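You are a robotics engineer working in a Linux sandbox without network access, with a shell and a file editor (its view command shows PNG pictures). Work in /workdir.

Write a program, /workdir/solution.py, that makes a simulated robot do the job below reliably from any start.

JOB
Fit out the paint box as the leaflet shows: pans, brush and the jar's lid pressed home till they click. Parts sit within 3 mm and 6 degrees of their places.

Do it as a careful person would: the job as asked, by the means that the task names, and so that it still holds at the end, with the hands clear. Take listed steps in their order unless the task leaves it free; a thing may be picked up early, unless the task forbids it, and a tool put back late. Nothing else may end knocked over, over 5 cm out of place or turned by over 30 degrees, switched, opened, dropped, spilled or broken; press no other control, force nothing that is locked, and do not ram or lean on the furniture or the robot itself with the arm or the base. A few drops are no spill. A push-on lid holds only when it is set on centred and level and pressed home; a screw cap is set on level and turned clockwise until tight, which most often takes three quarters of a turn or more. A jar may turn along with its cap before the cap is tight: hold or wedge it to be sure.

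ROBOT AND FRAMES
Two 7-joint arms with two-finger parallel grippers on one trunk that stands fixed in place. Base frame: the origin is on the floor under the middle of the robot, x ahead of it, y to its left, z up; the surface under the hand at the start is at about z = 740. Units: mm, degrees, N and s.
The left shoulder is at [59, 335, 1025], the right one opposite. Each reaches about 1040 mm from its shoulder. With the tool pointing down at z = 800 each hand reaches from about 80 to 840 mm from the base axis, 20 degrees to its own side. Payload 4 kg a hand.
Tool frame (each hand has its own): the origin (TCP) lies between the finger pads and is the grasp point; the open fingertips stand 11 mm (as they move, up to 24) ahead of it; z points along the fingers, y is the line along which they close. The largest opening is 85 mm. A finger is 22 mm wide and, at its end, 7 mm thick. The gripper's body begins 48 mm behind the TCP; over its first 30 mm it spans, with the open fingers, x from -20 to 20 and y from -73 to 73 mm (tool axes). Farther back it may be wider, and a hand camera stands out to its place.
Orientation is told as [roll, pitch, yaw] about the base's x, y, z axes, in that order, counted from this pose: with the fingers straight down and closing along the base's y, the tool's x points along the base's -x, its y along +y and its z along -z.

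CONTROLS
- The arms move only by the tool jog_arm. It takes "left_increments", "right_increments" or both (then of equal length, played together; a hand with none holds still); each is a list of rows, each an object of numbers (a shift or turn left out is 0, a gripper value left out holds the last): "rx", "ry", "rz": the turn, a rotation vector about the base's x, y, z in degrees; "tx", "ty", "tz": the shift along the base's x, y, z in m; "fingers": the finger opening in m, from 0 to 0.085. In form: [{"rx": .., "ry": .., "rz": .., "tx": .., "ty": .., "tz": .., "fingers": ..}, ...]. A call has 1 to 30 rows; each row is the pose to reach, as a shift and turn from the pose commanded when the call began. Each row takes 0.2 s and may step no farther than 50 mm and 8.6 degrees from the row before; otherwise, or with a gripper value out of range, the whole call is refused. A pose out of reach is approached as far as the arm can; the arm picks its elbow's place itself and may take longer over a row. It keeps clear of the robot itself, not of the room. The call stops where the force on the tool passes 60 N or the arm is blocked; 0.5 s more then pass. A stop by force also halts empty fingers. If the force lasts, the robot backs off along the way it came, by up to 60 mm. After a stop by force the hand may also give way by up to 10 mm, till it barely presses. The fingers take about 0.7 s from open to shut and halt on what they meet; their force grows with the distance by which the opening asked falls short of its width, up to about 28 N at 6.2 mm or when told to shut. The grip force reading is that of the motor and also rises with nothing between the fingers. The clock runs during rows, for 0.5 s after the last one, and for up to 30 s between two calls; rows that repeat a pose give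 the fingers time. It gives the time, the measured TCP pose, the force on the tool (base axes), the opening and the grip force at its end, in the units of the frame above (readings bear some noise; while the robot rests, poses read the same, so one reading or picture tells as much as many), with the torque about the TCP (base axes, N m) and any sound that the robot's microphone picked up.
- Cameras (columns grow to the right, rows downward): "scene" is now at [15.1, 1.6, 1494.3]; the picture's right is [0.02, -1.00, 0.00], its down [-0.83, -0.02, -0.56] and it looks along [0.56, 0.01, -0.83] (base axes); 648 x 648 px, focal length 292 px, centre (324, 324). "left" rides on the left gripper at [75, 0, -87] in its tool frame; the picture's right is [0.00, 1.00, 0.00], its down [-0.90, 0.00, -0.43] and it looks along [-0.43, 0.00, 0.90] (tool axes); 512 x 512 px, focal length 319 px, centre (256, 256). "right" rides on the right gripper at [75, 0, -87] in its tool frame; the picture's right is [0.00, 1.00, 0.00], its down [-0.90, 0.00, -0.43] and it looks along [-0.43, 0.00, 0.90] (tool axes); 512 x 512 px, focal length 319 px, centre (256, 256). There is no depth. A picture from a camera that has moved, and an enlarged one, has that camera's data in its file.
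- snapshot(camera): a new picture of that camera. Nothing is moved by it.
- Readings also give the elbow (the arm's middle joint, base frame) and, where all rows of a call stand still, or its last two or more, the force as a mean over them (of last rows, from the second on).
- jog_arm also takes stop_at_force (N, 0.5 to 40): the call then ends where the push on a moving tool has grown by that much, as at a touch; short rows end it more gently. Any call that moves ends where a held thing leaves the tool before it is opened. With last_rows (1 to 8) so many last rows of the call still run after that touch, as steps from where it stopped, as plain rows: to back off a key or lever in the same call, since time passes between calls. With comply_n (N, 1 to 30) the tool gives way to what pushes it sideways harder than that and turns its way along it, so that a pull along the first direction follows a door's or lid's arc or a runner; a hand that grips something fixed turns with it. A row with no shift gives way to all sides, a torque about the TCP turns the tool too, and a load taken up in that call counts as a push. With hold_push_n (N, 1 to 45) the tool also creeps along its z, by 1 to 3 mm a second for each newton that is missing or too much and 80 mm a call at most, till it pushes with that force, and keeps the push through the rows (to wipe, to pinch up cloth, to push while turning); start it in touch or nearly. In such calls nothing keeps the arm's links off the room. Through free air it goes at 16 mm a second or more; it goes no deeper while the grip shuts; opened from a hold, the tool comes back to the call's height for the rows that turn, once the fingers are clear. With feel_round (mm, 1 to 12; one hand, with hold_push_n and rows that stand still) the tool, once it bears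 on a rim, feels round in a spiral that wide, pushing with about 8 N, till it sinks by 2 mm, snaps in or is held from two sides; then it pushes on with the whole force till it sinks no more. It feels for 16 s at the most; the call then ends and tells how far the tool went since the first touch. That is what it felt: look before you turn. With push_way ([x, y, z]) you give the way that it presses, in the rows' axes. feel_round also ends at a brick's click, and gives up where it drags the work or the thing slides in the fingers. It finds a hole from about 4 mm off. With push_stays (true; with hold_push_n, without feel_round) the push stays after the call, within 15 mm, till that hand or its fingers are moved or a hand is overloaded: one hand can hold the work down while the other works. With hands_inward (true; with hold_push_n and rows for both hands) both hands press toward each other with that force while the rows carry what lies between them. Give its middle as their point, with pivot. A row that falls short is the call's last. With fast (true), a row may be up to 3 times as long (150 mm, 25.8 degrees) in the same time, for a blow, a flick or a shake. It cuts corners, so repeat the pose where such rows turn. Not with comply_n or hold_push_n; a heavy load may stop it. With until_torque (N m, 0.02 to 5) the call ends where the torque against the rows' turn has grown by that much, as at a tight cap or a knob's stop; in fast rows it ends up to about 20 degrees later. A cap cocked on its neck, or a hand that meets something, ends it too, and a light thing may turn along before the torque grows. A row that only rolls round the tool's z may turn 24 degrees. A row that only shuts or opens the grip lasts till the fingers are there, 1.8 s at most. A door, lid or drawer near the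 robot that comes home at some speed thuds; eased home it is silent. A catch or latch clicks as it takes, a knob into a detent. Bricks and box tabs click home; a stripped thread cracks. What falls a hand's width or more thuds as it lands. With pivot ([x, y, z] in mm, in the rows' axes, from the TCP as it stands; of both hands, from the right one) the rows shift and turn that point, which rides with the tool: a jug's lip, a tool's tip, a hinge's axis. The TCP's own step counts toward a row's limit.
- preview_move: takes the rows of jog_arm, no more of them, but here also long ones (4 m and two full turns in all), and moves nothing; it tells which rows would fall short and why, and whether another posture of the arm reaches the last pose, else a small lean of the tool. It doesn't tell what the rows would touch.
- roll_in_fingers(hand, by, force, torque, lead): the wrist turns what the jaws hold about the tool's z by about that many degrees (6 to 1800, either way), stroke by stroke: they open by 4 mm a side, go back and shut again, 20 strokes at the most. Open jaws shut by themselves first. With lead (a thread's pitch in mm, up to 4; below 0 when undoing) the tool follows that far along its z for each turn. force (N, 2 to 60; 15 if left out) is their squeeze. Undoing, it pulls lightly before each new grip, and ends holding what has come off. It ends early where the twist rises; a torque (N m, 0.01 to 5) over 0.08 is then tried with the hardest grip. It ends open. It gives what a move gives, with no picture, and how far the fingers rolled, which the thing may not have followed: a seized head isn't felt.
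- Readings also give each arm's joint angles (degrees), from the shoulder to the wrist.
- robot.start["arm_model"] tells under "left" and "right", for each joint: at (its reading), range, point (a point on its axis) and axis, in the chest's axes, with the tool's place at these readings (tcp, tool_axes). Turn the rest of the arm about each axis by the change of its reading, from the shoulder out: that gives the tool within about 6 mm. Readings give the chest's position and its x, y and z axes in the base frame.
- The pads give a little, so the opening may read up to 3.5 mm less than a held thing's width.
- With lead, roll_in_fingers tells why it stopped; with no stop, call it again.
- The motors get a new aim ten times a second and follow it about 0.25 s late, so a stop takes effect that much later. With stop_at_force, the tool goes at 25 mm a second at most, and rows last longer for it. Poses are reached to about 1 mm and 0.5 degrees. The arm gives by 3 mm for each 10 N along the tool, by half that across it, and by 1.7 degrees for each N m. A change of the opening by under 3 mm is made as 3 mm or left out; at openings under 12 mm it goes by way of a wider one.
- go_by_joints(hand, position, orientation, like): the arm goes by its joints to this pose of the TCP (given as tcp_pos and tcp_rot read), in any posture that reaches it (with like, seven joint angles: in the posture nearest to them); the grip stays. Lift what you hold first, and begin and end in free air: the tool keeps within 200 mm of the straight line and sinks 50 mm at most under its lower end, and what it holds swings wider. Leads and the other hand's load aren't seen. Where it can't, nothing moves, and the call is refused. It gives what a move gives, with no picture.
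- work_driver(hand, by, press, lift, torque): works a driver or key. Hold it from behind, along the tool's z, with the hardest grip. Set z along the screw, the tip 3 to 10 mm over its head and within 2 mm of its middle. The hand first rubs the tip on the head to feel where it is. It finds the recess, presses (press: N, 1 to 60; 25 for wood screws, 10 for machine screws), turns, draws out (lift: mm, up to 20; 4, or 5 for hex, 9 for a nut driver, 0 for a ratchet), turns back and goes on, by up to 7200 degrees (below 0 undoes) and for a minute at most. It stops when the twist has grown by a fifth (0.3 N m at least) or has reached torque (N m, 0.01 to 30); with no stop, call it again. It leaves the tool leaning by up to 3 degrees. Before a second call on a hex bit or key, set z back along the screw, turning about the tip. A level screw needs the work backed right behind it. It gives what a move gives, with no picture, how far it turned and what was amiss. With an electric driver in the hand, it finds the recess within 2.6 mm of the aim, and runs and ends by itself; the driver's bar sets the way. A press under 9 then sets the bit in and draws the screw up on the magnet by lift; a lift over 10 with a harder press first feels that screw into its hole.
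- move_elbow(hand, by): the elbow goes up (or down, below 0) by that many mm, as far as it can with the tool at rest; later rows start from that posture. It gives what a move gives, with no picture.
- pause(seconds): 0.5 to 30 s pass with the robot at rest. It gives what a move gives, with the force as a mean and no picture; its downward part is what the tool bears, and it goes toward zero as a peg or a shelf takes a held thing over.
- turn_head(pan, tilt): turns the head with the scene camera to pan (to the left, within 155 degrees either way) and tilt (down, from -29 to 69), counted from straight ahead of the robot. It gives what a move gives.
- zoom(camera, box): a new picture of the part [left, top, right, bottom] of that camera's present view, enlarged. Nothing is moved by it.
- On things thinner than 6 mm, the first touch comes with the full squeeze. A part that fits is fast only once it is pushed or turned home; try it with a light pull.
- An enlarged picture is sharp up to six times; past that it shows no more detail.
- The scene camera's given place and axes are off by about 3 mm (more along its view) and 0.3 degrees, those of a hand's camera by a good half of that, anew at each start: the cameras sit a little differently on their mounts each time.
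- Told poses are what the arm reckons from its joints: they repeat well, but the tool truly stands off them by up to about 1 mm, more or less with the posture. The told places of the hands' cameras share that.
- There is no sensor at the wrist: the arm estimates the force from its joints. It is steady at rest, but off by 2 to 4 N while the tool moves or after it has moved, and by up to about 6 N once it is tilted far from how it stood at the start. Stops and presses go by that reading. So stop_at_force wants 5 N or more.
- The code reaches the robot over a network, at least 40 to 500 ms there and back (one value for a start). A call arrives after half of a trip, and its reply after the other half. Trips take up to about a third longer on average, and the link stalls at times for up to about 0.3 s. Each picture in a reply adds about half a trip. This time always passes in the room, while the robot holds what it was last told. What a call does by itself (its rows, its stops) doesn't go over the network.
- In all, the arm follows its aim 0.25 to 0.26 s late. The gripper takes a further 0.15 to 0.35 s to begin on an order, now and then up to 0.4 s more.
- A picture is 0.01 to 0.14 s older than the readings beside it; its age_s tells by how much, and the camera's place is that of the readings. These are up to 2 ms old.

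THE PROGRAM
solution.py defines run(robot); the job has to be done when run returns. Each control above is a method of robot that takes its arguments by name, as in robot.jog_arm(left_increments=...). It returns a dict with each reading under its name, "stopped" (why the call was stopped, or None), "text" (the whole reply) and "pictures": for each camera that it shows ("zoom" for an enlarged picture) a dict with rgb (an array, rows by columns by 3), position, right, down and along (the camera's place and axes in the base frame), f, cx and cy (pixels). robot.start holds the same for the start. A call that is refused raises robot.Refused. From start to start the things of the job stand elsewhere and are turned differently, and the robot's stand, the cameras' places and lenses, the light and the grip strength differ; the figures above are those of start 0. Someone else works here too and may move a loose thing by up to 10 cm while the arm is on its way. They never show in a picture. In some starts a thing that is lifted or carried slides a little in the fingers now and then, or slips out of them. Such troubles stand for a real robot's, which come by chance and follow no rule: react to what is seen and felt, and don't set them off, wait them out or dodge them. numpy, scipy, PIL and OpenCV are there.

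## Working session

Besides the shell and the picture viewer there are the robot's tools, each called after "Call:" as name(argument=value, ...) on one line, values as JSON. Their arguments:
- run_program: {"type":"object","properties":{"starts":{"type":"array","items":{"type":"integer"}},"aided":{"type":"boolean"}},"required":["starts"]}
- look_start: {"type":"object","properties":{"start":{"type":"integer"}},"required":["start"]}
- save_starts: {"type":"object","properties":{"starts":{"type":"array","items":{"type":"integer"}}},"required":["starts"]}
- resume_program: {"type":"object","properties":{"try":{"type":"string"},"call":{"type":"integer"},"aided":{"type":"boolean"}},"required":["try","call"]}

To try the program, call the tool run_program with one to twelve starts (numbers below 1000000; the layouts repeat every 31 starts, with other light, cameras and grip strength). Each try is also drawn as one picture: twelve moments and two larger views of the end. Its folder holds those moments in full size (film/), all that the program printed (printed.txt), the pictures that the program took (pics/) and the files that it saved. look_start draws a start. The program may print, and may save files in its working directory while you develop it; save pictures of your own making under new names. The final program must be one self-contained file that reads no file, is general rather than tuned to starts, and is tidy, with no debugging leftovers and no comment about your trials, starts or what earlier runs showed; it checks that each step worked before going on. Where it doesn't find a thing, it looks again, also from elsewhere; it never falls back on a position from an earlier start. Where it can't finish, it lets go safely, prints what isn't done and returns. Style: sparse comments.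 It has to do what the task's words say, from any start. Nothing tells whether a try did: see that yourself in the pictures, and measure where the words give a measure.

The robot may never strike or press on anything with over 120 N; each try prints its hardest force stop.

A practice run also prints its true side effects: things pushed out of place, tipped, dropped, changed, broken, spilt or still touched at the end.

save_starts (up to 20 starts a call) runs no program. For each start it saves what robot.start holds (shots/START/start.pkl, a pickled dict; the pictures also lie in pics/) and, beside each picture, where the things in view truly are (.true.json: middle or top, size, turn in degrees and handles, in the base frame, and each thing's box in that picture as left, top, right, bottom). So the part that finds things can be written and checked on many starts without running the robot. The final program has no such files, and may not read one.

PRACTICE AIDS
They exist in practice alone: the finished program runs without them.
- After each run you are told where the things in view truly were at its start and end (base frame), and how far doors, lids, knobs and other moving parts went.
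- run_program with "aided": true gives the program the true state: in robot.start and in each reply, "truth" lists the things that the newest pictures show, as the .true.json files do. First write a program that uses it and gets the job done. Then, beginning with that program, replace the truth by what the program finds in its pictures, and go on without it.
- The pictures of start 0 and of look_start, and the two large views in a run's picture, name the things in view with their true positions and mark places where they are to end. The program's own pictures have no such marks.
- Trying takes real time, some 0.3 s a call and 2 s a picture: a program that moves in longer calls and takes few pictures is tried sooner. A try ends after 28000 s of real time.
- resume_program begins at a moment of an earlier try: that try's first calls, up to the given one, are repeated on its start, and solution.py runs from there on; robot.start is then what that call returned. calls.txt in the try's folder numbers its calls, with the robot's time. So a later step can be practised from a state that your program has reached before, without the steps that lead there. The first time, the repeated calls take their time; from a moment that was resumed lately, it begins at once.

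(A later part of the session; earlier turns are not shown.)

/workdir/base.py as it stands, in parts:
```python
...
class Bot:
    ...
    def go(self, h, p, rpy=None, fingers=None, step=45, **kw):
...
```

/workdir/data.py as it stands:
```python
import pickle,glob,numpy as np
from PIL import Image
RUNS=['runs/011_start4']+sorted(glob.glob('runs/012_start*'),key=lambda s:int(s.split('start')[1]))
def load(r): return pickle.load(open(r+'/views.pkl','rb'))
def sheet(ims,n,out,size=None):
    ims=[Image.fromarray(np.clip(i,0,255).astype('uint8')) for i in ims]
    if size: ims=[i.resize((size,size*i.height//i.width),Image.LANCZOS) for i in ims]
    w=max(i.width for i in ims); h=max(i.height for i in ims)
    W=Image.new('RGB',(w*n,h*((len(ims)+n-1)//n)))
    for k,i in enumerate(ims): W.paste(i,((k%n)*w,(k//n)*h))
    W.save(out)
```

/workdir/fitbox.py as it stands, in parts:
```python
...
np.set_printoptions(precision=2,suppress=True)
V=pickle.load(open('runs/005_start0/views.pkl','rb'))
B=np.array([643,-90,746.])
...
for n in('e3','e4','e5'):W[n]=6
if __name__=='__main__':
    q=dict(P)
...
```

```bash
cd /workdir; python3 -c "
import pickle
for s in range(31):
    d=pickle.load(open(f'shots/{s}/start.pkl','rb')); print(s,[round(x) for x in d['left_joint angles']],[round(x) for x in d['right_joint angles']])
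"; head -14 runs/012_start7/calls.txt | tr '\n' ';'
```

```text
0 [-16, 27, -44, 88, 20, 72, 149] [1, 21, -38, 84, 13, 79, 141]
1 [-37, 26, -65, 90, 24, 79, 149] [-12, 18, -48, 85, 13, 83, 144]
2 [133, -46, 80, 93, 45, 95, 128] [15, 23, -25, 78, 9, 81, 140]
3 [-28, 19, -50, 83, 15, 85, 159] [18, 25, -23, 80, 10, 77, 139]
4 [-22, 27, -50, 90, 21, 73, 149] [1, 34, -39, 74, 21, 79, 140]
5 [-3, 12, -28, 89, 6, 81, 154] [-15, 32, -53, 81, 25, 80, 142]
6 [-2, 12, -29, 88, 6, 81, 153] [-26, 32, -65, 84, 29, 82, 141]
7 [34, 27, 64, 82, -24, 85, -151] [22, 24, -17, 76, 7, 81, 141]
8 [-39, 24, -66, 86, 22, 84, 152] [1, 35, -40, 76, 22, 77, 140]
9 [-31, 20, -53, 84, 16, 84, 158] [19, 22, -19, 77, 7, 82, 142]
10 [134, -44, 79, 88, 44, 99, 129] [14, 21, -23, 80, 8, 81, 142]
11 [-13, 28, -41, 89, 19, 70, 148] [-3, 20, -40, 86, 13, 79, 142]
12 [-31, 28, -60, 92, 26, 74, 147] [-12, 17, -47, 88, 13, 80, 144]
13 [-3, 19, -41, 82, 13, 84, 142] [-30, 34, -68, 90, 33, 78, 138]
14 [-32, 18, -69, 90, 17, 84, 143] [-18, 30, -56, 80, 25, 82, 143]
15 [138, -45, 82, 87, 45, 98, 128] [8, 22, -32, 81, 12, 80, 139]
16 [134, -44, 78, 86, 44, 101, 130] [9, 35, -33, 67, 18, 83, 141]
17 [18, 21, 36, 88, -12, 75, -161] [10, 36, -31, 70, 18, 79, 141]
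18 [-56, 36, -95, 89, 36, 94, 142] [35, 17, -10, 86, 3, 78, 135]
19 [138, -47, 83, 91, 47, 94, 126] [16, 22, -24, 76, 9, 84, 141]
20 [1, 13, -26, 90, 6, 78, 152] [2, 34, -35, 78, 20, 74, 142]
21 [-32, 41, -69, 77, 38, 86, 146] [11, 24, -30, 81, 12, 78, 139]
22 [-3, 33, -40, 81, 21, 73, 142] [-39, 32, -78, 84, 31, 89, 142]
23 [-6, 26, -36, 79, 16, 80, 150] [-16, 15, -49, 86, 11, 84, 147]
24 [-15, 25, -41, 87, 17, 74, 152] [0, 33, -40, 73, 20, 82, 142]
25 [9, 28, 33, 75, -15, 81, -157] [23, 24, -15, 79, 6, 78, 142]
26 [-43, 29, -63, 93, 27, 75, 156] [-10, 31, -48, 78, 23, 80, 142]
27 [2, 11, -24, 87, 4, 83, 154] [2, 22, -39, 83, 14, 80, 139]
28 [-8, 18, -24, 84, 7, 80, 164] [2, 33, -35, 76, 19, 77, 143]
29 [-17, 30, -46, 80, 22, 78, 151] [-15, 29, -50, 78, 22, 83, 146]
30 [-1, 33, -40, 76, 21, 78, 142] [-34, 34, -76, 84, 32, 88, 140]
1 3.1 s jog_arm;2 6.1 s jog_arm;3 7.2 s turn_head;4 7.3 s snapshot;5 7.5 s zoom;6 7.7 s zoom;7 7.8 s zoom;8 9.3 s jog_arm;9 9.4 s snapshot;10 10.2 s jog_arm;11 10.3 s snapshot;12 11.2 s jog_arm;13 11.3 s snapshot;14 13.8 s jog_arm;
```

```bash
cd /workdir; cat base.py > solution.py; cat >> solution.py <<'E'

def run(robot):
    b = Bot(robot)
    print(robot.start["left_joint angles"], robot.start["left_elbow"])
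    r = b.go("left", [721, 120, 863], [0, 0, 20]); print(r["text"])
E
```

```text
(no output)
```

Call:
resume_program(try="runs/012_start7", call=3)

```text
start 7: the program ran to its end; ended at 8 s after 1 calls; force stops 0; side effects: none; picture: runs/013_start7/film.png
truly, at the start (base frame, mm): mixing dish middle [775.0, -270.0, 754.0], turned -110.0 degrees; water jar middle [702.0, -140.0, 765.0], turned 125.0 degrees; paint pan middle [710.0, 254.0, 753.0], turned 163.0 degrees; paint pan middle [806.0, 156.0, 753.0], turned -78.0 degrees; paint pan middle [515.0, 346.0, 753.0], turned -49.0 degrees; paint pan middle [769.0, 362.0, 753.0], turned -143.0 degrees; paint pan middle [714.0, 452.0, 751.0], turned -22.0 degrees; paint pan middle [656.0, 450.0, 751.0], turned -101.0 degrees; paint pan middle [838.0, 384.0, 752.0], turned -143.0 degrees; paint pan middle [544.0, 199.0, 753.0], turned 116.0 degrees; jar lid middle [632.0, -293.0, 752.0], turned 140.0 degrees; travel brush middle [587.0, -200.0, 758.0], turned -90.0 degrees; paint parts board middle [673.0, 60.0, 749.0], turned -90.0 degrees; paint box middle [693.0, 60.0, 753.0], turned -90.0 degrees; teal stitched napkin middle [636.0, 652.0, 741.0], its own corners [[768.0, 530.0, 741.0], [759.0, 774.0, 742.0], [513.0, 768.0, 741.0], [521.0, 524.0, 743.0]], 100% lying open
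truly, at the end (base frame, mm): mixing dish middle [775.0, -270.0, 754.0], turned -110.0 degrees; water jar middle [702.0, -140.0, 765.0], turned 125.0 degrees; paint pan middle [710.0, 254.0, 753.0], turned 163.0 degrees; paint pan middle [806.0, 156.0, 753.0], turned -78.0 degrees; paint pan middle [515.0, 346.0, 753.0], turned -49.0 degrees; paint pan middle [769.0, 362.0, 753.0], turned -143.0 degrees; paint pan middle [714.0, 452.0, 751.0], turned -22.0 degrees; paint pan middle [656.0, 450.0, 751.0], turned -101.0 degrees; paint pan middle [838.0, 384.0, 752.0], turned -143.0 degrees; paint pan middle [544.0, 199.0, 753.0], turned 116.0 degrees; jar lid middle [632.0, -293.0, 752.0], turned 140.0 degrees; travel brush middle [587.0, -200.0, 758.0], turned -90.0 degrees; teal stitched napkin middle [636.0, 652.0, 741.0], its own corners [[768.0, 530.0, 741.0], [759.0, 774.0, 742.0], [513.0, 768.0, 741.0], [521.0, 524.0, 743.0]], 100% lying open; paint parts board middle [673.0, 60.0, 749.0], turned -90.0 degrees; paint box middle [693.0, 60.0, 753.0], turned -90.0 degrees
[20.3, 71.2, 118.4, 105.2, -62.9, 110.6, -175.1] [439.8, 205.1, 1155.1]
t: 8.4
left_tcp_pos: [487.2, 414.5, 929.9]
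left_tcp_rot: [-0.1, -0.1, 74.0]
left_force: [-0.4, -1.1, 0.5]
left_moment: [0.14, 0.0, 0.02]
left_opening: 85.0
left_grasp_force: 0.2
left_joint angles: [29.6, 79.1, 121.0, 100.5, -71.9, 117.5, -175.6]
left_elbow: [428.1, 138.9, 1099.0]
left hand out of reach, approached as far as the arm can: row 3 (row 3: joint 6, 7 at its end (1 is at the shoulder); short by 24.0 mm and 3.0 degrees)
right_tcp_pos: [419.9, -500.0, 950.4]
right_tcp_rot: [-0.1, 0.1, -89.9]
right_force: [-0.8, 1.6, 0.1]
right_moment: [-0.1, -0.22, -0.11]
right_opening: 85.0
right_grasp_force: 0.1
right_joint angles: [-15.7, 18.1, 12.7, 103.8, -4.6, 58.7, 120.3]
right_elbow: [185.9, -371.1, 1424.1]
left joints allow a turn about the tool's z of: [360.0, 0.0]
chest position: [-0.1, -0.0, 1024.8]
chest axes: [[1.0, -0.0001, 0.0], [0.0001, 1.0, 0.0], [0.0, 0.0, 1.0]]
head pan, tilt: [-0.1, 48.0]
```

```bash
cd /workdir; mkdir -p src; cat > src/a_geom.py <<'E'
"""Fits out the paint box as its leaflet shows. Lengths are in mm, angles in degrees."""
import itertools
import math
from dataclasses import dataclass

import cv2
import numpy as np
from scipy import ndimage
from scipy.optimize import least_squares
from scipy.spatial.transform import Rotation


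# ---------------------------------------------------------------- geometry

def shift(x=0.0, y=0.0, z=0.0):
    pose = np.eye(4)
    pose[:3, 3] = x, y, z
    return pose


def twist(v):
    """The pose for a shift v[:3] and a rotation vector v[3:]."""
    pose = shift(*v[:3])
    pose[:3, :3] = Rotation.from_rotvec(v[3:], degrees=True).as_matrix()
    return pose


def untwist(pose):
    return np.r_[pose[:3, 3], Rotation.from_matrix(pose[:3, :3]).as_rotvec(degrees=True)]


def turn(x=0.0, y=0.0, z=0.0):
    return twist([0, 0, 0, x, y, z])


def apply(pose, points):
    return np.asarray(points, float) @ pose[:3, :3].T + pose[:3, 3]


def yaw_of(pose):
    return math.degrees(math.atan2(pose[1, 0] - pose[0, 1], pose[0, 0] + pose[1, 1]))


def tilt_of(pose):
    return math.degrees(math.acos(min(1.0, pose[2, 2])))


def level(pose):
    return shift(*pose[:3, 3]) @ turn(z=yaw_of(pose))


def apart(a, b):
    return norm(a[:2, 3] - b[:2, 3])


inv, norm = np.linalg.inv, np.linalg.norm


@dataclass
class Solid:
    """A cuboid that spans low to high in the frame of pose."""
    pose: np.ndarray
    low: tuple
    high: tuple

    def moved(self, pose):
        return Solid(pose @ self.pose, self.low, self.high)

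    def corners(self):
        return apply(self.pose, list(itertools.product(*zip(self.low, self.high))))

    def distance(self, points):
        local = apply(inv(self.pose), points)
        out = np.maximum(self.low - local, local - self.high)
        return norm(out.clip(0), axis=-1) + out.max(-1).clip(None, 0)

    def hides(self, points, eye, margin):
        back = inv(self.pose)
        local = apply(back, points)
        way = apply(back, eye) - local + 1e-9
        a, b = (np.subtract(self.low, margin) - local) / way, (np.add(self.high, margin) - local) / way
        return np.minimum(a, b).max(1).clip(0) < np.maximum(a, b).min(1).clip(None, 1)


def cuboid(xs, ys, zs):
    low, high = zip(sorted(xs), sorted(ys), sorted(zs))
    return Solid(np.eye(4), low, high)


E
cat > src/b_vision.py <<'E'
# ---------------------------------------------------------------- pictures and edge fitting

class View:
    def __init__(self, picture, mount=np.eye(4)):
        self.rgb = picture["rgb"].astype(np.float32)
        self.told = shift(*picture["position"])
        axes = np.column_stack([picture[k] for k in ("right", "down", "along")])
        self.told[:3, :3] = Rotation.from_matrix(axes).as_matrix()
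        self.pose = self.told @ mount
        self.eye = self.pose[:3, 3]
        self.f, self.centre = picture["f"], np.array([picture["cx"], picture["cy"]]) - 0.5

    def project(self, points):
        local = apply(inv(self.pose), points)
        return local[..., :2] / local[..., 2:].clip(1) * self.f + self.centre

    def onto(self, pixels, plane):
        """Where pixels lie in the xy plane of a frame, in that frame."""
        camera = inv(plane) @ self.pose
        rays = np.insert((np.asarray(pixels, float) - self.centre) / self.f, 2, 1, axis=-1) @ camera[:3, :3].T
        return camera[:3, 3] - rays * camera[2, 3] / rays[..., 2:]

    def inside(self, pixels, margin=2):
        return ((pixels > margin) & (pixels < len(self.rgb) - 1 - margin)).all(-1)

    def sample(self, pixels):
        x, y = np.float32(pixels[..., 0]), np.float32(pixels[..., 1])
        return cv2.remap(self.rgb, x, y, cv2.INTER_LINEAR, borderMode=cv2.BORDER_REPLICATE)


GREY = np.full(3, 1 / 3)
UP = (0, 0, 1)
ANY = (0, 0, 0)


def edge(a, b, faces=UP, inner=ANY, tint=GREY, gap=1.5):
    """Samples of a straight edge, as rows of point, direction, faces, inner and tint.

    The edge shows where the direction `faces` points to the camera. Its signal is tint . rgb,
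    which is higher on the side of `inner`, or changes either way if that is ANY.
    """
    a, b = np.array(a, float), np.array(b, float)
    count = max(2, int(norm(b - a) / gap))
    return np.array([[a + (b - a) * t, (b - a) / norm(b - a), faces, inner, tint]
                     for t in (np.arange(count) + 0.5) / count])


def ring(radius, z, y=0.0, faces=None, sign=0, tint=GREY, count=60):
    rows = []
    for a in np.arange(count) * 2 * math.pi / count:
        out = np.array([math.cos(a), math.sin(a), 0])
        rows.append([radius * out + (0, y, z), np.cross(UP, out), UP if faces is None else faces * out,
                     -sign * out, tint])
    return np.array(rows)


def outline(hx, hy, z, faces=None, sign=0, tint=GREY, corner=2.0, gap=1.5):
    """The four sides of a rectangle; faces is 1 or -1 for sides that show from without or within."""
    rows = []
    for out, far, half in (((1, 0, 0), hx, hy), ((-1, 0, 0), hx, hy), ((0, 1, 0), hy, hx), ((0, -1, 0), hy, hx)):
        out = np.array(out, float)
        middle, along = far * out + (0, 0, z), np.cross(UP, out) * (half - corner)
        rows.append(edge(middle - along, middle + along, UP if faces is None else faces * out, -sign * out, tint, gap))
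    return np.concatenate(rows)


class EdgeScan:
    """The picture's gradients across those edges of a model that show at a pose."""

    def __init__(self, view, edges, pose, solids, blockers, span):
        eye = apply(inv(pose), view.eye)
        edges = edges[((eye - edges[:, 0]) * edges[:, 2]).sum(1) > 0]
        edges = edges[view.inside(view.project(apply(pose, edges[:, 0])), 4)]
        for solid in solids:
            edges = edges[~solid.hides(edges[:, 0], eye, -0.3)]
        for solid in blockers:
            edges = edges[~solid.hides(apply(pose, edges[:, 0]), view.eye, 1.5)]
        if len(edges) < 20:
            raise NotSeen("too few edges show")
        self.points, along, _, inner, tint = edges.transpose(1, 0, 2)
        self.pixels = view.project(apply(pose, self.points))

        def motion(step):
            return view.project(apply(pose, self.points + step)) - self.pixels

        tangent = motion(0.1 * along)
        tangent /= norm(tangent, axis=1, keepdims=True)
        self.normal = tangent[:, ::-1] * (1, -1)
        self.jacobian = np.column_stack([(motion(apply(twist(0.01 * e), self.points) - self.points) * self.normal).sum(1)
                                         for e in np.eye(6)]) * 100
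        self.scale = view.f / np.median(norm(self.points - eye, axis=1))
        self.offsets = np.arange(-(reach := math.ceil(span * self.scale) + 4), reach + 0.1, 0.5)
        line = self.pixels[:, None] + self.normal[:, None] * self.offsets[:, None]
        rgb = sum(view.sample(line + k * tangent[:, None]) for k in (-1.5, 0, 1.5)) / 3
        slope = 2 * ndimage.gaussian_filter1d((rgb * tint[:, None]).sum(2), 2, order=1, mode="nearest")
        slope /= ndimage.uniform_filter1d(rgb.mean(2), 17) + 15
        sign = np.sign((motion(0.1 * inner) * self.normal).sum(1))[:, None] * inner.any(1)[:, None]
        self.slope = np.where(sign == 0, abs(slope), (sign * slope).clip(0))

    def search(self, steps):
        """The twist among steps that lays most of the model on edges, and its score."""
        strength = self.slope / (self.slope + 0.03)
        strength = ndimage.maximum_filter1d(strength, 1 + 2 * round(0.8 * self.scale))
        index = np.rint((steps @ self.jacobian.T - self.offsets[0]) * 2).astype(int).clip(0, len(self.offsets) - 1)
        scores = strength[np.arange(len(strength)), index].mean(1)
        return steps[scores.argmax()], scores.max()

    def nearest(self, width):
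        """Each sample's offset to the likeliest edge within about width pixels, and its weight."""
        left, mid, right = self.slope[:, :-2], self.slope[:, 1:-1], self.slope[:, 2:]
        likely = (mid > left) * (mid >= right) * mid / (mid + 0.1) * np.exp(-0.5 * (self.offsets[1:-1] / width) ** 2)
        rows, best = np.arange(len(mid)), likely.argmax(1)
        a, b, c = left[rows, best], mid[rows, best], right[rows, best]
        offset = self.offsets[best + 1] + (0.25 * (a - c) / (a - 2 * b + c - 1e-9)).clip(-0.5, 0.5)
        return offset, (likely.max(1) > 1e-3) * b ** 2 / (b ** 2 + 0.015 ** 2)


class NotSeen(Exception):
    pass


def grid(*reaches):
    """Twists on a grid, from (reach, step) for each of the six freedoms or 0 for a fixed one."""
    axes = [np.arange(-r[0], r[0] + 1e-6, r[1]) if r else [0.0] for r in reaches]
    return np.array(list(itertools.product(*axes)))


def refine(view, edges, pose, sigma, solids=(), blockers=(), prior=None, spans=(1.5, 1.0, 0.6, 0.4, 0.3)):
    """Fits a model's edges to a picture; gives the pose and the share of them that were found."""
    prior = pose if prior is None else prior
    stiffness = np.diag(1 / np.square(sigma))
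    for span in spans:
        scan = EdgeScan(view, edges, pose, solids, blockers, 2 * span)
        width = max(span * scan.scale, 1.2)
        offset, weight = scan.nearest(width)
        away, step = untwist(inv(prior) @ pose), np.zeros(6)
        for soft in np.geomspace(2 * width, max(0.7, 0.4 * width), 6):
            w = weight / (1 + ((offset - scan.jacobian @ step) / soft) ** 2) ** 2 * min(1, 60 / len(weight))
            a = scan.jacobian.T * w
            step = np.linalg.solve(a @ scan.jacobian + stiffness, a @ offset - stiffness @ away)
        pose = pose @ twist(step)
    found = (abs(offset - scan.jacobian @ step) < max(1.0, 0.25 * scan.scale)) & (weight > 0.3)
    return pose, found.mean()


E
cat > dev.py <<'E'
import glob
def source(): return ''.join(open(f).read() for f in sorted(glob.glob('/workdir/src/[a-z]_*.py')))
exec(compile(source(),'sol','exec'),globals())
from data import *
np.set_printoptions(precision=2,suppress=True,linewidth=170)
def overlay(view,edges,pose,solids=(),blockers=(),im=None,col=(255,0,0)):
    if im is None: im=(np.clip(view.rgb/np.percentile(view.rgb,99.5),0,1)**.8*255).astype('uint8').copy()
    try: sc=EdgeScan(view,edges,pose,solids,blockers,1)
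    except NotSeen: return im
    for u in sc.pixels: cv2.circle(im,tuple((u*16).astype(int)),12,col,-1,cv2.LINE_AA,4)
    return im
def told(p):
    T=shift(*p['tcp']);T[:3,:3]=Rotation.from_euler('xyz',p['rot'],degrees=True).as_matrix()@np.diag([-1.,1,-1]);return T
def tipz(w): return 11+57.15*(math.sqrt(1-(w/114.3-.0932)**2)-.7598)
def fingers(T,w):
    t=tipz(w);L=[cuboid((-24,24),(-75,75),(-120,-44))]
    for s in(-1,1): L+=[cuboid((-11,11),(s*w/2,s*(w/2+8)),(t-20,t)),cuboid((-14,14),(s*w/2,s*(w/2+16)),(t-40,t-20)),cuboid((-20,20),(s*(w/2-10),s*75),(-50,t-40))]
    return [x.moved(T) for x in L]
E
cat > calbox.py <<'E'
from dev import *
Q=dict(floor=4,rim=7.5,rx=69.5,ry=135.5,ox=72,oy=138,cx=42.1,cix=22.9,cw=4,ciy=14.4,cz=10,pitch=32.8,fy=135,jx=-25,jy=-94,ji=21.4,jw=3,jz=14,jg=12,dx=-15,dy=61.7,dix=24.4,diy=60.4,dw=3,dz=10,dg=12)
def model(q):
    f=q['floor'];E=[];S=[]
    def add(e,T=np.eye(4)):
        e=e.copy();e[:,0]=apply(T,e[:,0]);E.append(e)
    def wall(a,b,out,z,n):
        a=np.array(a,float);b=np.array(b,float);g=np.linalg.norm(b-a)/(n+.5)
        add(edge([*a,z],[*b,z],gap=g));add(edge([*a,f],[*b,f],out,gap=g))
    for i in range(8):
        y=(i-3.5)*q['pitch']
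        for s in(-1,1):
            wall((q['cx']+s*q['cix'],y-12),(q['cx']+s*q['cix'],y+12),(-s,0,0),q['cz'],6)
            wall((q['cx']-20,y+s*q['ciy']),(q['cx']+20,y+s*q['ciy']),(0,-s,0),q['cz'],10)
    for i in range(9):
        y=(i-4)*q['pitch'];h=q['pitch']/2-q['ciy'];S.append(cuboid((q['cx']-q['cix'],q['cx']+q['cix']),(y-h,y+h),(0,q['cz'])))
    for s in(-1,1): S.append(cuboid((q['cx']+s*q['cix'],q['cx']+s*(q['cix']+q['cw'])),(-q['fy'],q['fy']),(0,q['cz'])))
    x=q['cx']-q['cix']-q['cw'];wall((x,-132),(x,132),(-1,0,0),q['cz'],66)
    x=q['cx']+q['cix']+q['cw'];add(edge((x,-132,q['cz']),(x,132,q['cz']),inner=(-1,0,0),gap=4))
    for x,y,ix,iy,w,z,g,n in((q['jx'],q['jy'],q['ji'],q['ji'],q['jw'],q['jz'],q['jg'],2),(q['dx'],q['dy'],q['dix'],q['diy'],q['dw'],q['dz'],q['dg'],11)):
        for s in(-1,1):
            S.append(cuboid((x-ix-w,x+ix+w),(y+s*iy,y+s*(iy+w)),(0,z)))
            wall((x-ix+2,y+s*iy),(x+ix-2,y+s*iy),(0,-s,0),z,10);wall((x-ix,y+s*(iy+w)),(x+ix,y+s*(iy+w)),(0,s,0),z,10)
            for t in(-1,1):
                S.append(cuboid((x+t*ix,x+t*(ix+w)),(y+s*g,y+s*iy),(0,z)))
                wall((x+t*ix,y+s*(g+1)),(x+t*ix,y+s*(iy-2)),(-t,0,0),z,n);wall((x+t*(ix+w),y+s*(g+1)),(x+t*(ix+w),y+s*iy),(t,0,0),z,n)
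    for a,b,o in(((-q['rx'],-132),(-q['rx'],132),(1,0,0)),((-66,q['ry']),(12,q['ry']),(0,-1,0)),((-66,-q['ry']),(12,-q['ry']),(0,1,0))):
        o=np.array(o);g=np.linalg.norm(np.subtract(a,b))/(66.5 if o[0] else 20.5)
        add(edge([*a,f],[*b,f],o,o,gap=g));add(edge([*a,q['rim']],[*b,q['rim']],-o,o,gap=g))
    return np.concatenate(E),S
if __name__=='__main__':
    E,S=model(Q);items=[];ims=[]
    for r in RUNS+['runs/005_start0']:
        V=load(r)
        B=np.array([t['centre'] for t in V['scene']['truth'] if t['name']=='paint box'][0])-[0,0,7] if 'scene' in V else np.array([643,-90,746.])
        for k in V:
            if not(k.startswith('box_') or k in('a','b','c','d','e','a0','b0','e0','e1')): continue
            if k.startswith('box_left') and r[-2:] in('t7','25'): continue
            v=View(V[k]);T=shift(*B)
            if 'tcp' in V[k]: bl=fingers(told(V[k]),85)
            else: bl=fingers(v.told@inv(np.array([[0,-.9025,-.4308,75],[1,0,0,0],[0,-.4308,.9025,-87],[0,0,0,1]])),85)
            st,sc=EdgeScan(v,E,T,S,bl,10).search(grid((6,.75),(6,.75),(4.5,1.5),0,0,0))
            T2,ql=refine(v,E,T@twist(st),[5,5,5,1,1,1],S,bl);items.append([v,T2,bl])
            print(r[-4:],k,st[:3],round(sc,2),untwist(inv(T)@T2),round(ql,2)) if r[-2:] in('t4','25','t0') else 0
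    N=[n for n in Q if n not in('ox','oy','pitch','cx','jy','cz','fy','jg','dg')]+['jy'];q=dict(Q)
    for it in range(4):
        E,S=model(q);D=[(model(dict(q,**{n:q[n]+.01}))[0][:,0]-E[:,0])*100 for n in N];H=np.eye(len(N))*.3;g=np.zeros(len(N))
        from scipy.spatial import cKDTree
        tree=cKDTree(E[:,0])
        for I in items:
            v,T,bl=I;T,ql=refine(v,E,T,[5,5,5,1,1,1],S,bl,spans=(.6,.4,.3));I[1]=T
            sc=EdgeScan(v,E,T,S,bl,2);off,w=sc.nearest(max(1.5,(.7 if it<2 else .4)*sc.scale));idx=tree.query(sc.points)[1]
            Jq=np.column_stack([(sc.jacobian[:,:3]*d[idx]).sum(1) for d in D]);w=w/(1+(off/(2 if it<2 else 1))**2)**2
            Jp=sc.jacobian;A=(Jp.T*w)@Jp+np.eye(6)*1e-3;C=(Jq.T*w)@Jp
            H+=(Jq.T*w)@Jq-C@np.linalg.solve(A,C.T);g+=(Jq.T*w)@off-C@np.linalg.solve(A,(Jp.T*w)@off)
        d=np.linalg.solve(H,g)
        for n,x in zip(N,d): q[n]+=x
    print({n:round(float(q[n]),2) for n in q});E,S=model(q)
    print('quality',np.array([refine(v,E,T,[5,5,5,1,1,1],S,bl)[1] for v,T,bl in items]))
    sheet([overlay(v,E,T,S,bl) for v,T,bl in [items[i] for i in(1,10,29)]],3,'v/a.png')
E
time python3 calbox.py
```

```text
art4 box_left0 [1.5  2.25 1.5 ] 0.76 [ 0.92  2.49  1.31  0.05 -0.53 -0.17] 0.77
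art4 box_left1 [-0.75  1.5   1.5 ] 0.79 [-0.83  1.45  0.94  0.05 -0.46 -0.31] 0.86
art4 box_left2 [-0.75  0.    1.5 ] 0.79 [-0.79 -0.02  0.95 -0.13 -0.21 -0.26] 0.82
art4 box_right0 [0.   0.75 3.  ] 0.77 [-0.36  0.31  2.76  0.3  -0.44  0.29] 0.85
art4 box_right1 [0. 0. 3.] 0.78 [ 0.17 -0.02  2.31 -0.21 -0.27  0.15] 0.86
art4 box_right2 [0. 0. 3.] 0.78 [-0.04 -0.37  2.64  0.02 -0.09  0.13] 0.77
rt25 box_right0 [-0.75 -0.75  3.  ] 0.74 [-0.91 -0.59  2.36  0.25 -0.48 -0.07] 0.81
rt25 box_right1 [0. 0. 3.] 0.77 [ 0.03 -0.23  2.   -0.27 -0.29 -0.16] 0.84
rt25 box_right2 [ 0.75 -0.75  3.  ] 0.78 [ 0.55 -0.33  2.36 -0.08  0.28 -0.17] 0.79
art0 a [ 1.5 -1.5 -1.5] 0.78 [ 0.71 -1.38 -1.04  0.25  0.04  0.41] 0.75
art0 a0 [ 1.5 -1.5 -1.5] 0.73 [ 0.17 -1.37 -0.34  0.29  0.07  0.37] 0.63
art0 b [ 1.5  -0.75 -1.5 ] 0.78 [ 0.36 -0.57 -0.27  0.01 -0.16  0.22] 0.79
art0 b0 [-0.75  0.    1.5 ] 0.74 [-0.81 -0.28  1.88 -0.12  0.62  0.04] 0.69
art0 c [ 0.  -1.5 -1.5] 0.76 [-0.11 -1.36 -1.62 -0.4   0.3  -0.24] 0.58
art0 d [-1.5  -0.75  0.  ] 0.77 [-1.83 -0.69  0.21 -0.58 -1.04  0.39] 0.68
art0 e [ 1.5 -1.5  0. ] 0.77 [ 1.07 -1.57  0.17  0.02  0.45  0.19] 0.73
art0 e0 [ 3.75 -2.25 -1.5 ] 0.64 [ 2.71 -2.14 -1.39 -0.42  0.82 -0.32] 0.77
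art0 e1 [-2.25 -1.5   1.5 ] 0.72 [ 0.72 -1.68 -0.71  0.19 -1.34  0.67] 0.74
{'floor': 5.01, 'rim': 8.17, 'rx': 68.8, 'ry': 134.9, 'ox': 72.0, 'oy': 138.0, 'cx': 42.1, 'cix': 22.94, 'cw': 3.96, 'ciy': 14.47, 'cz': 10.0, 'pitch': 32.8, 'fy': 135.0, 'jx': -25.5, 'jy': -94.31, 'ji': 21.33, 'jw': 2.96, 'jz': 14.3, 'jg': 12.0, 'dx': -15.53, 'dy': 61.63, 'dix': 24.51, 'diy': 60.29, 'dw': 2.86, 'dz': 10.11, 'dg': 12.0}
quality [0.83 0.89 0.86 0.89 0.91 0.81 0.86 0.87 0.83 0.82 0.85 0.86 0.89 0.93 0.84 0.86 0.89 0.86 0.88 0.91 0.83 0.88 0.89 0.83 0.89 0.9  0.83 0.85 0.89 0.87 0.9  0.93 0.82
 0.89 0.89 0.84 0.85 0.87 0.87 0.9  0.92 0.82 0.85 0.87 0.87 0.89 0.92 0.81 0.86 0.85 0.85 0.89 0.91 0.83 0.88 0.84 0.83 0.81 0.92 0.9  0.92 0.85 0.88]
real	1m5.002s
user	1m8.057s
sys	0m1.815s
```

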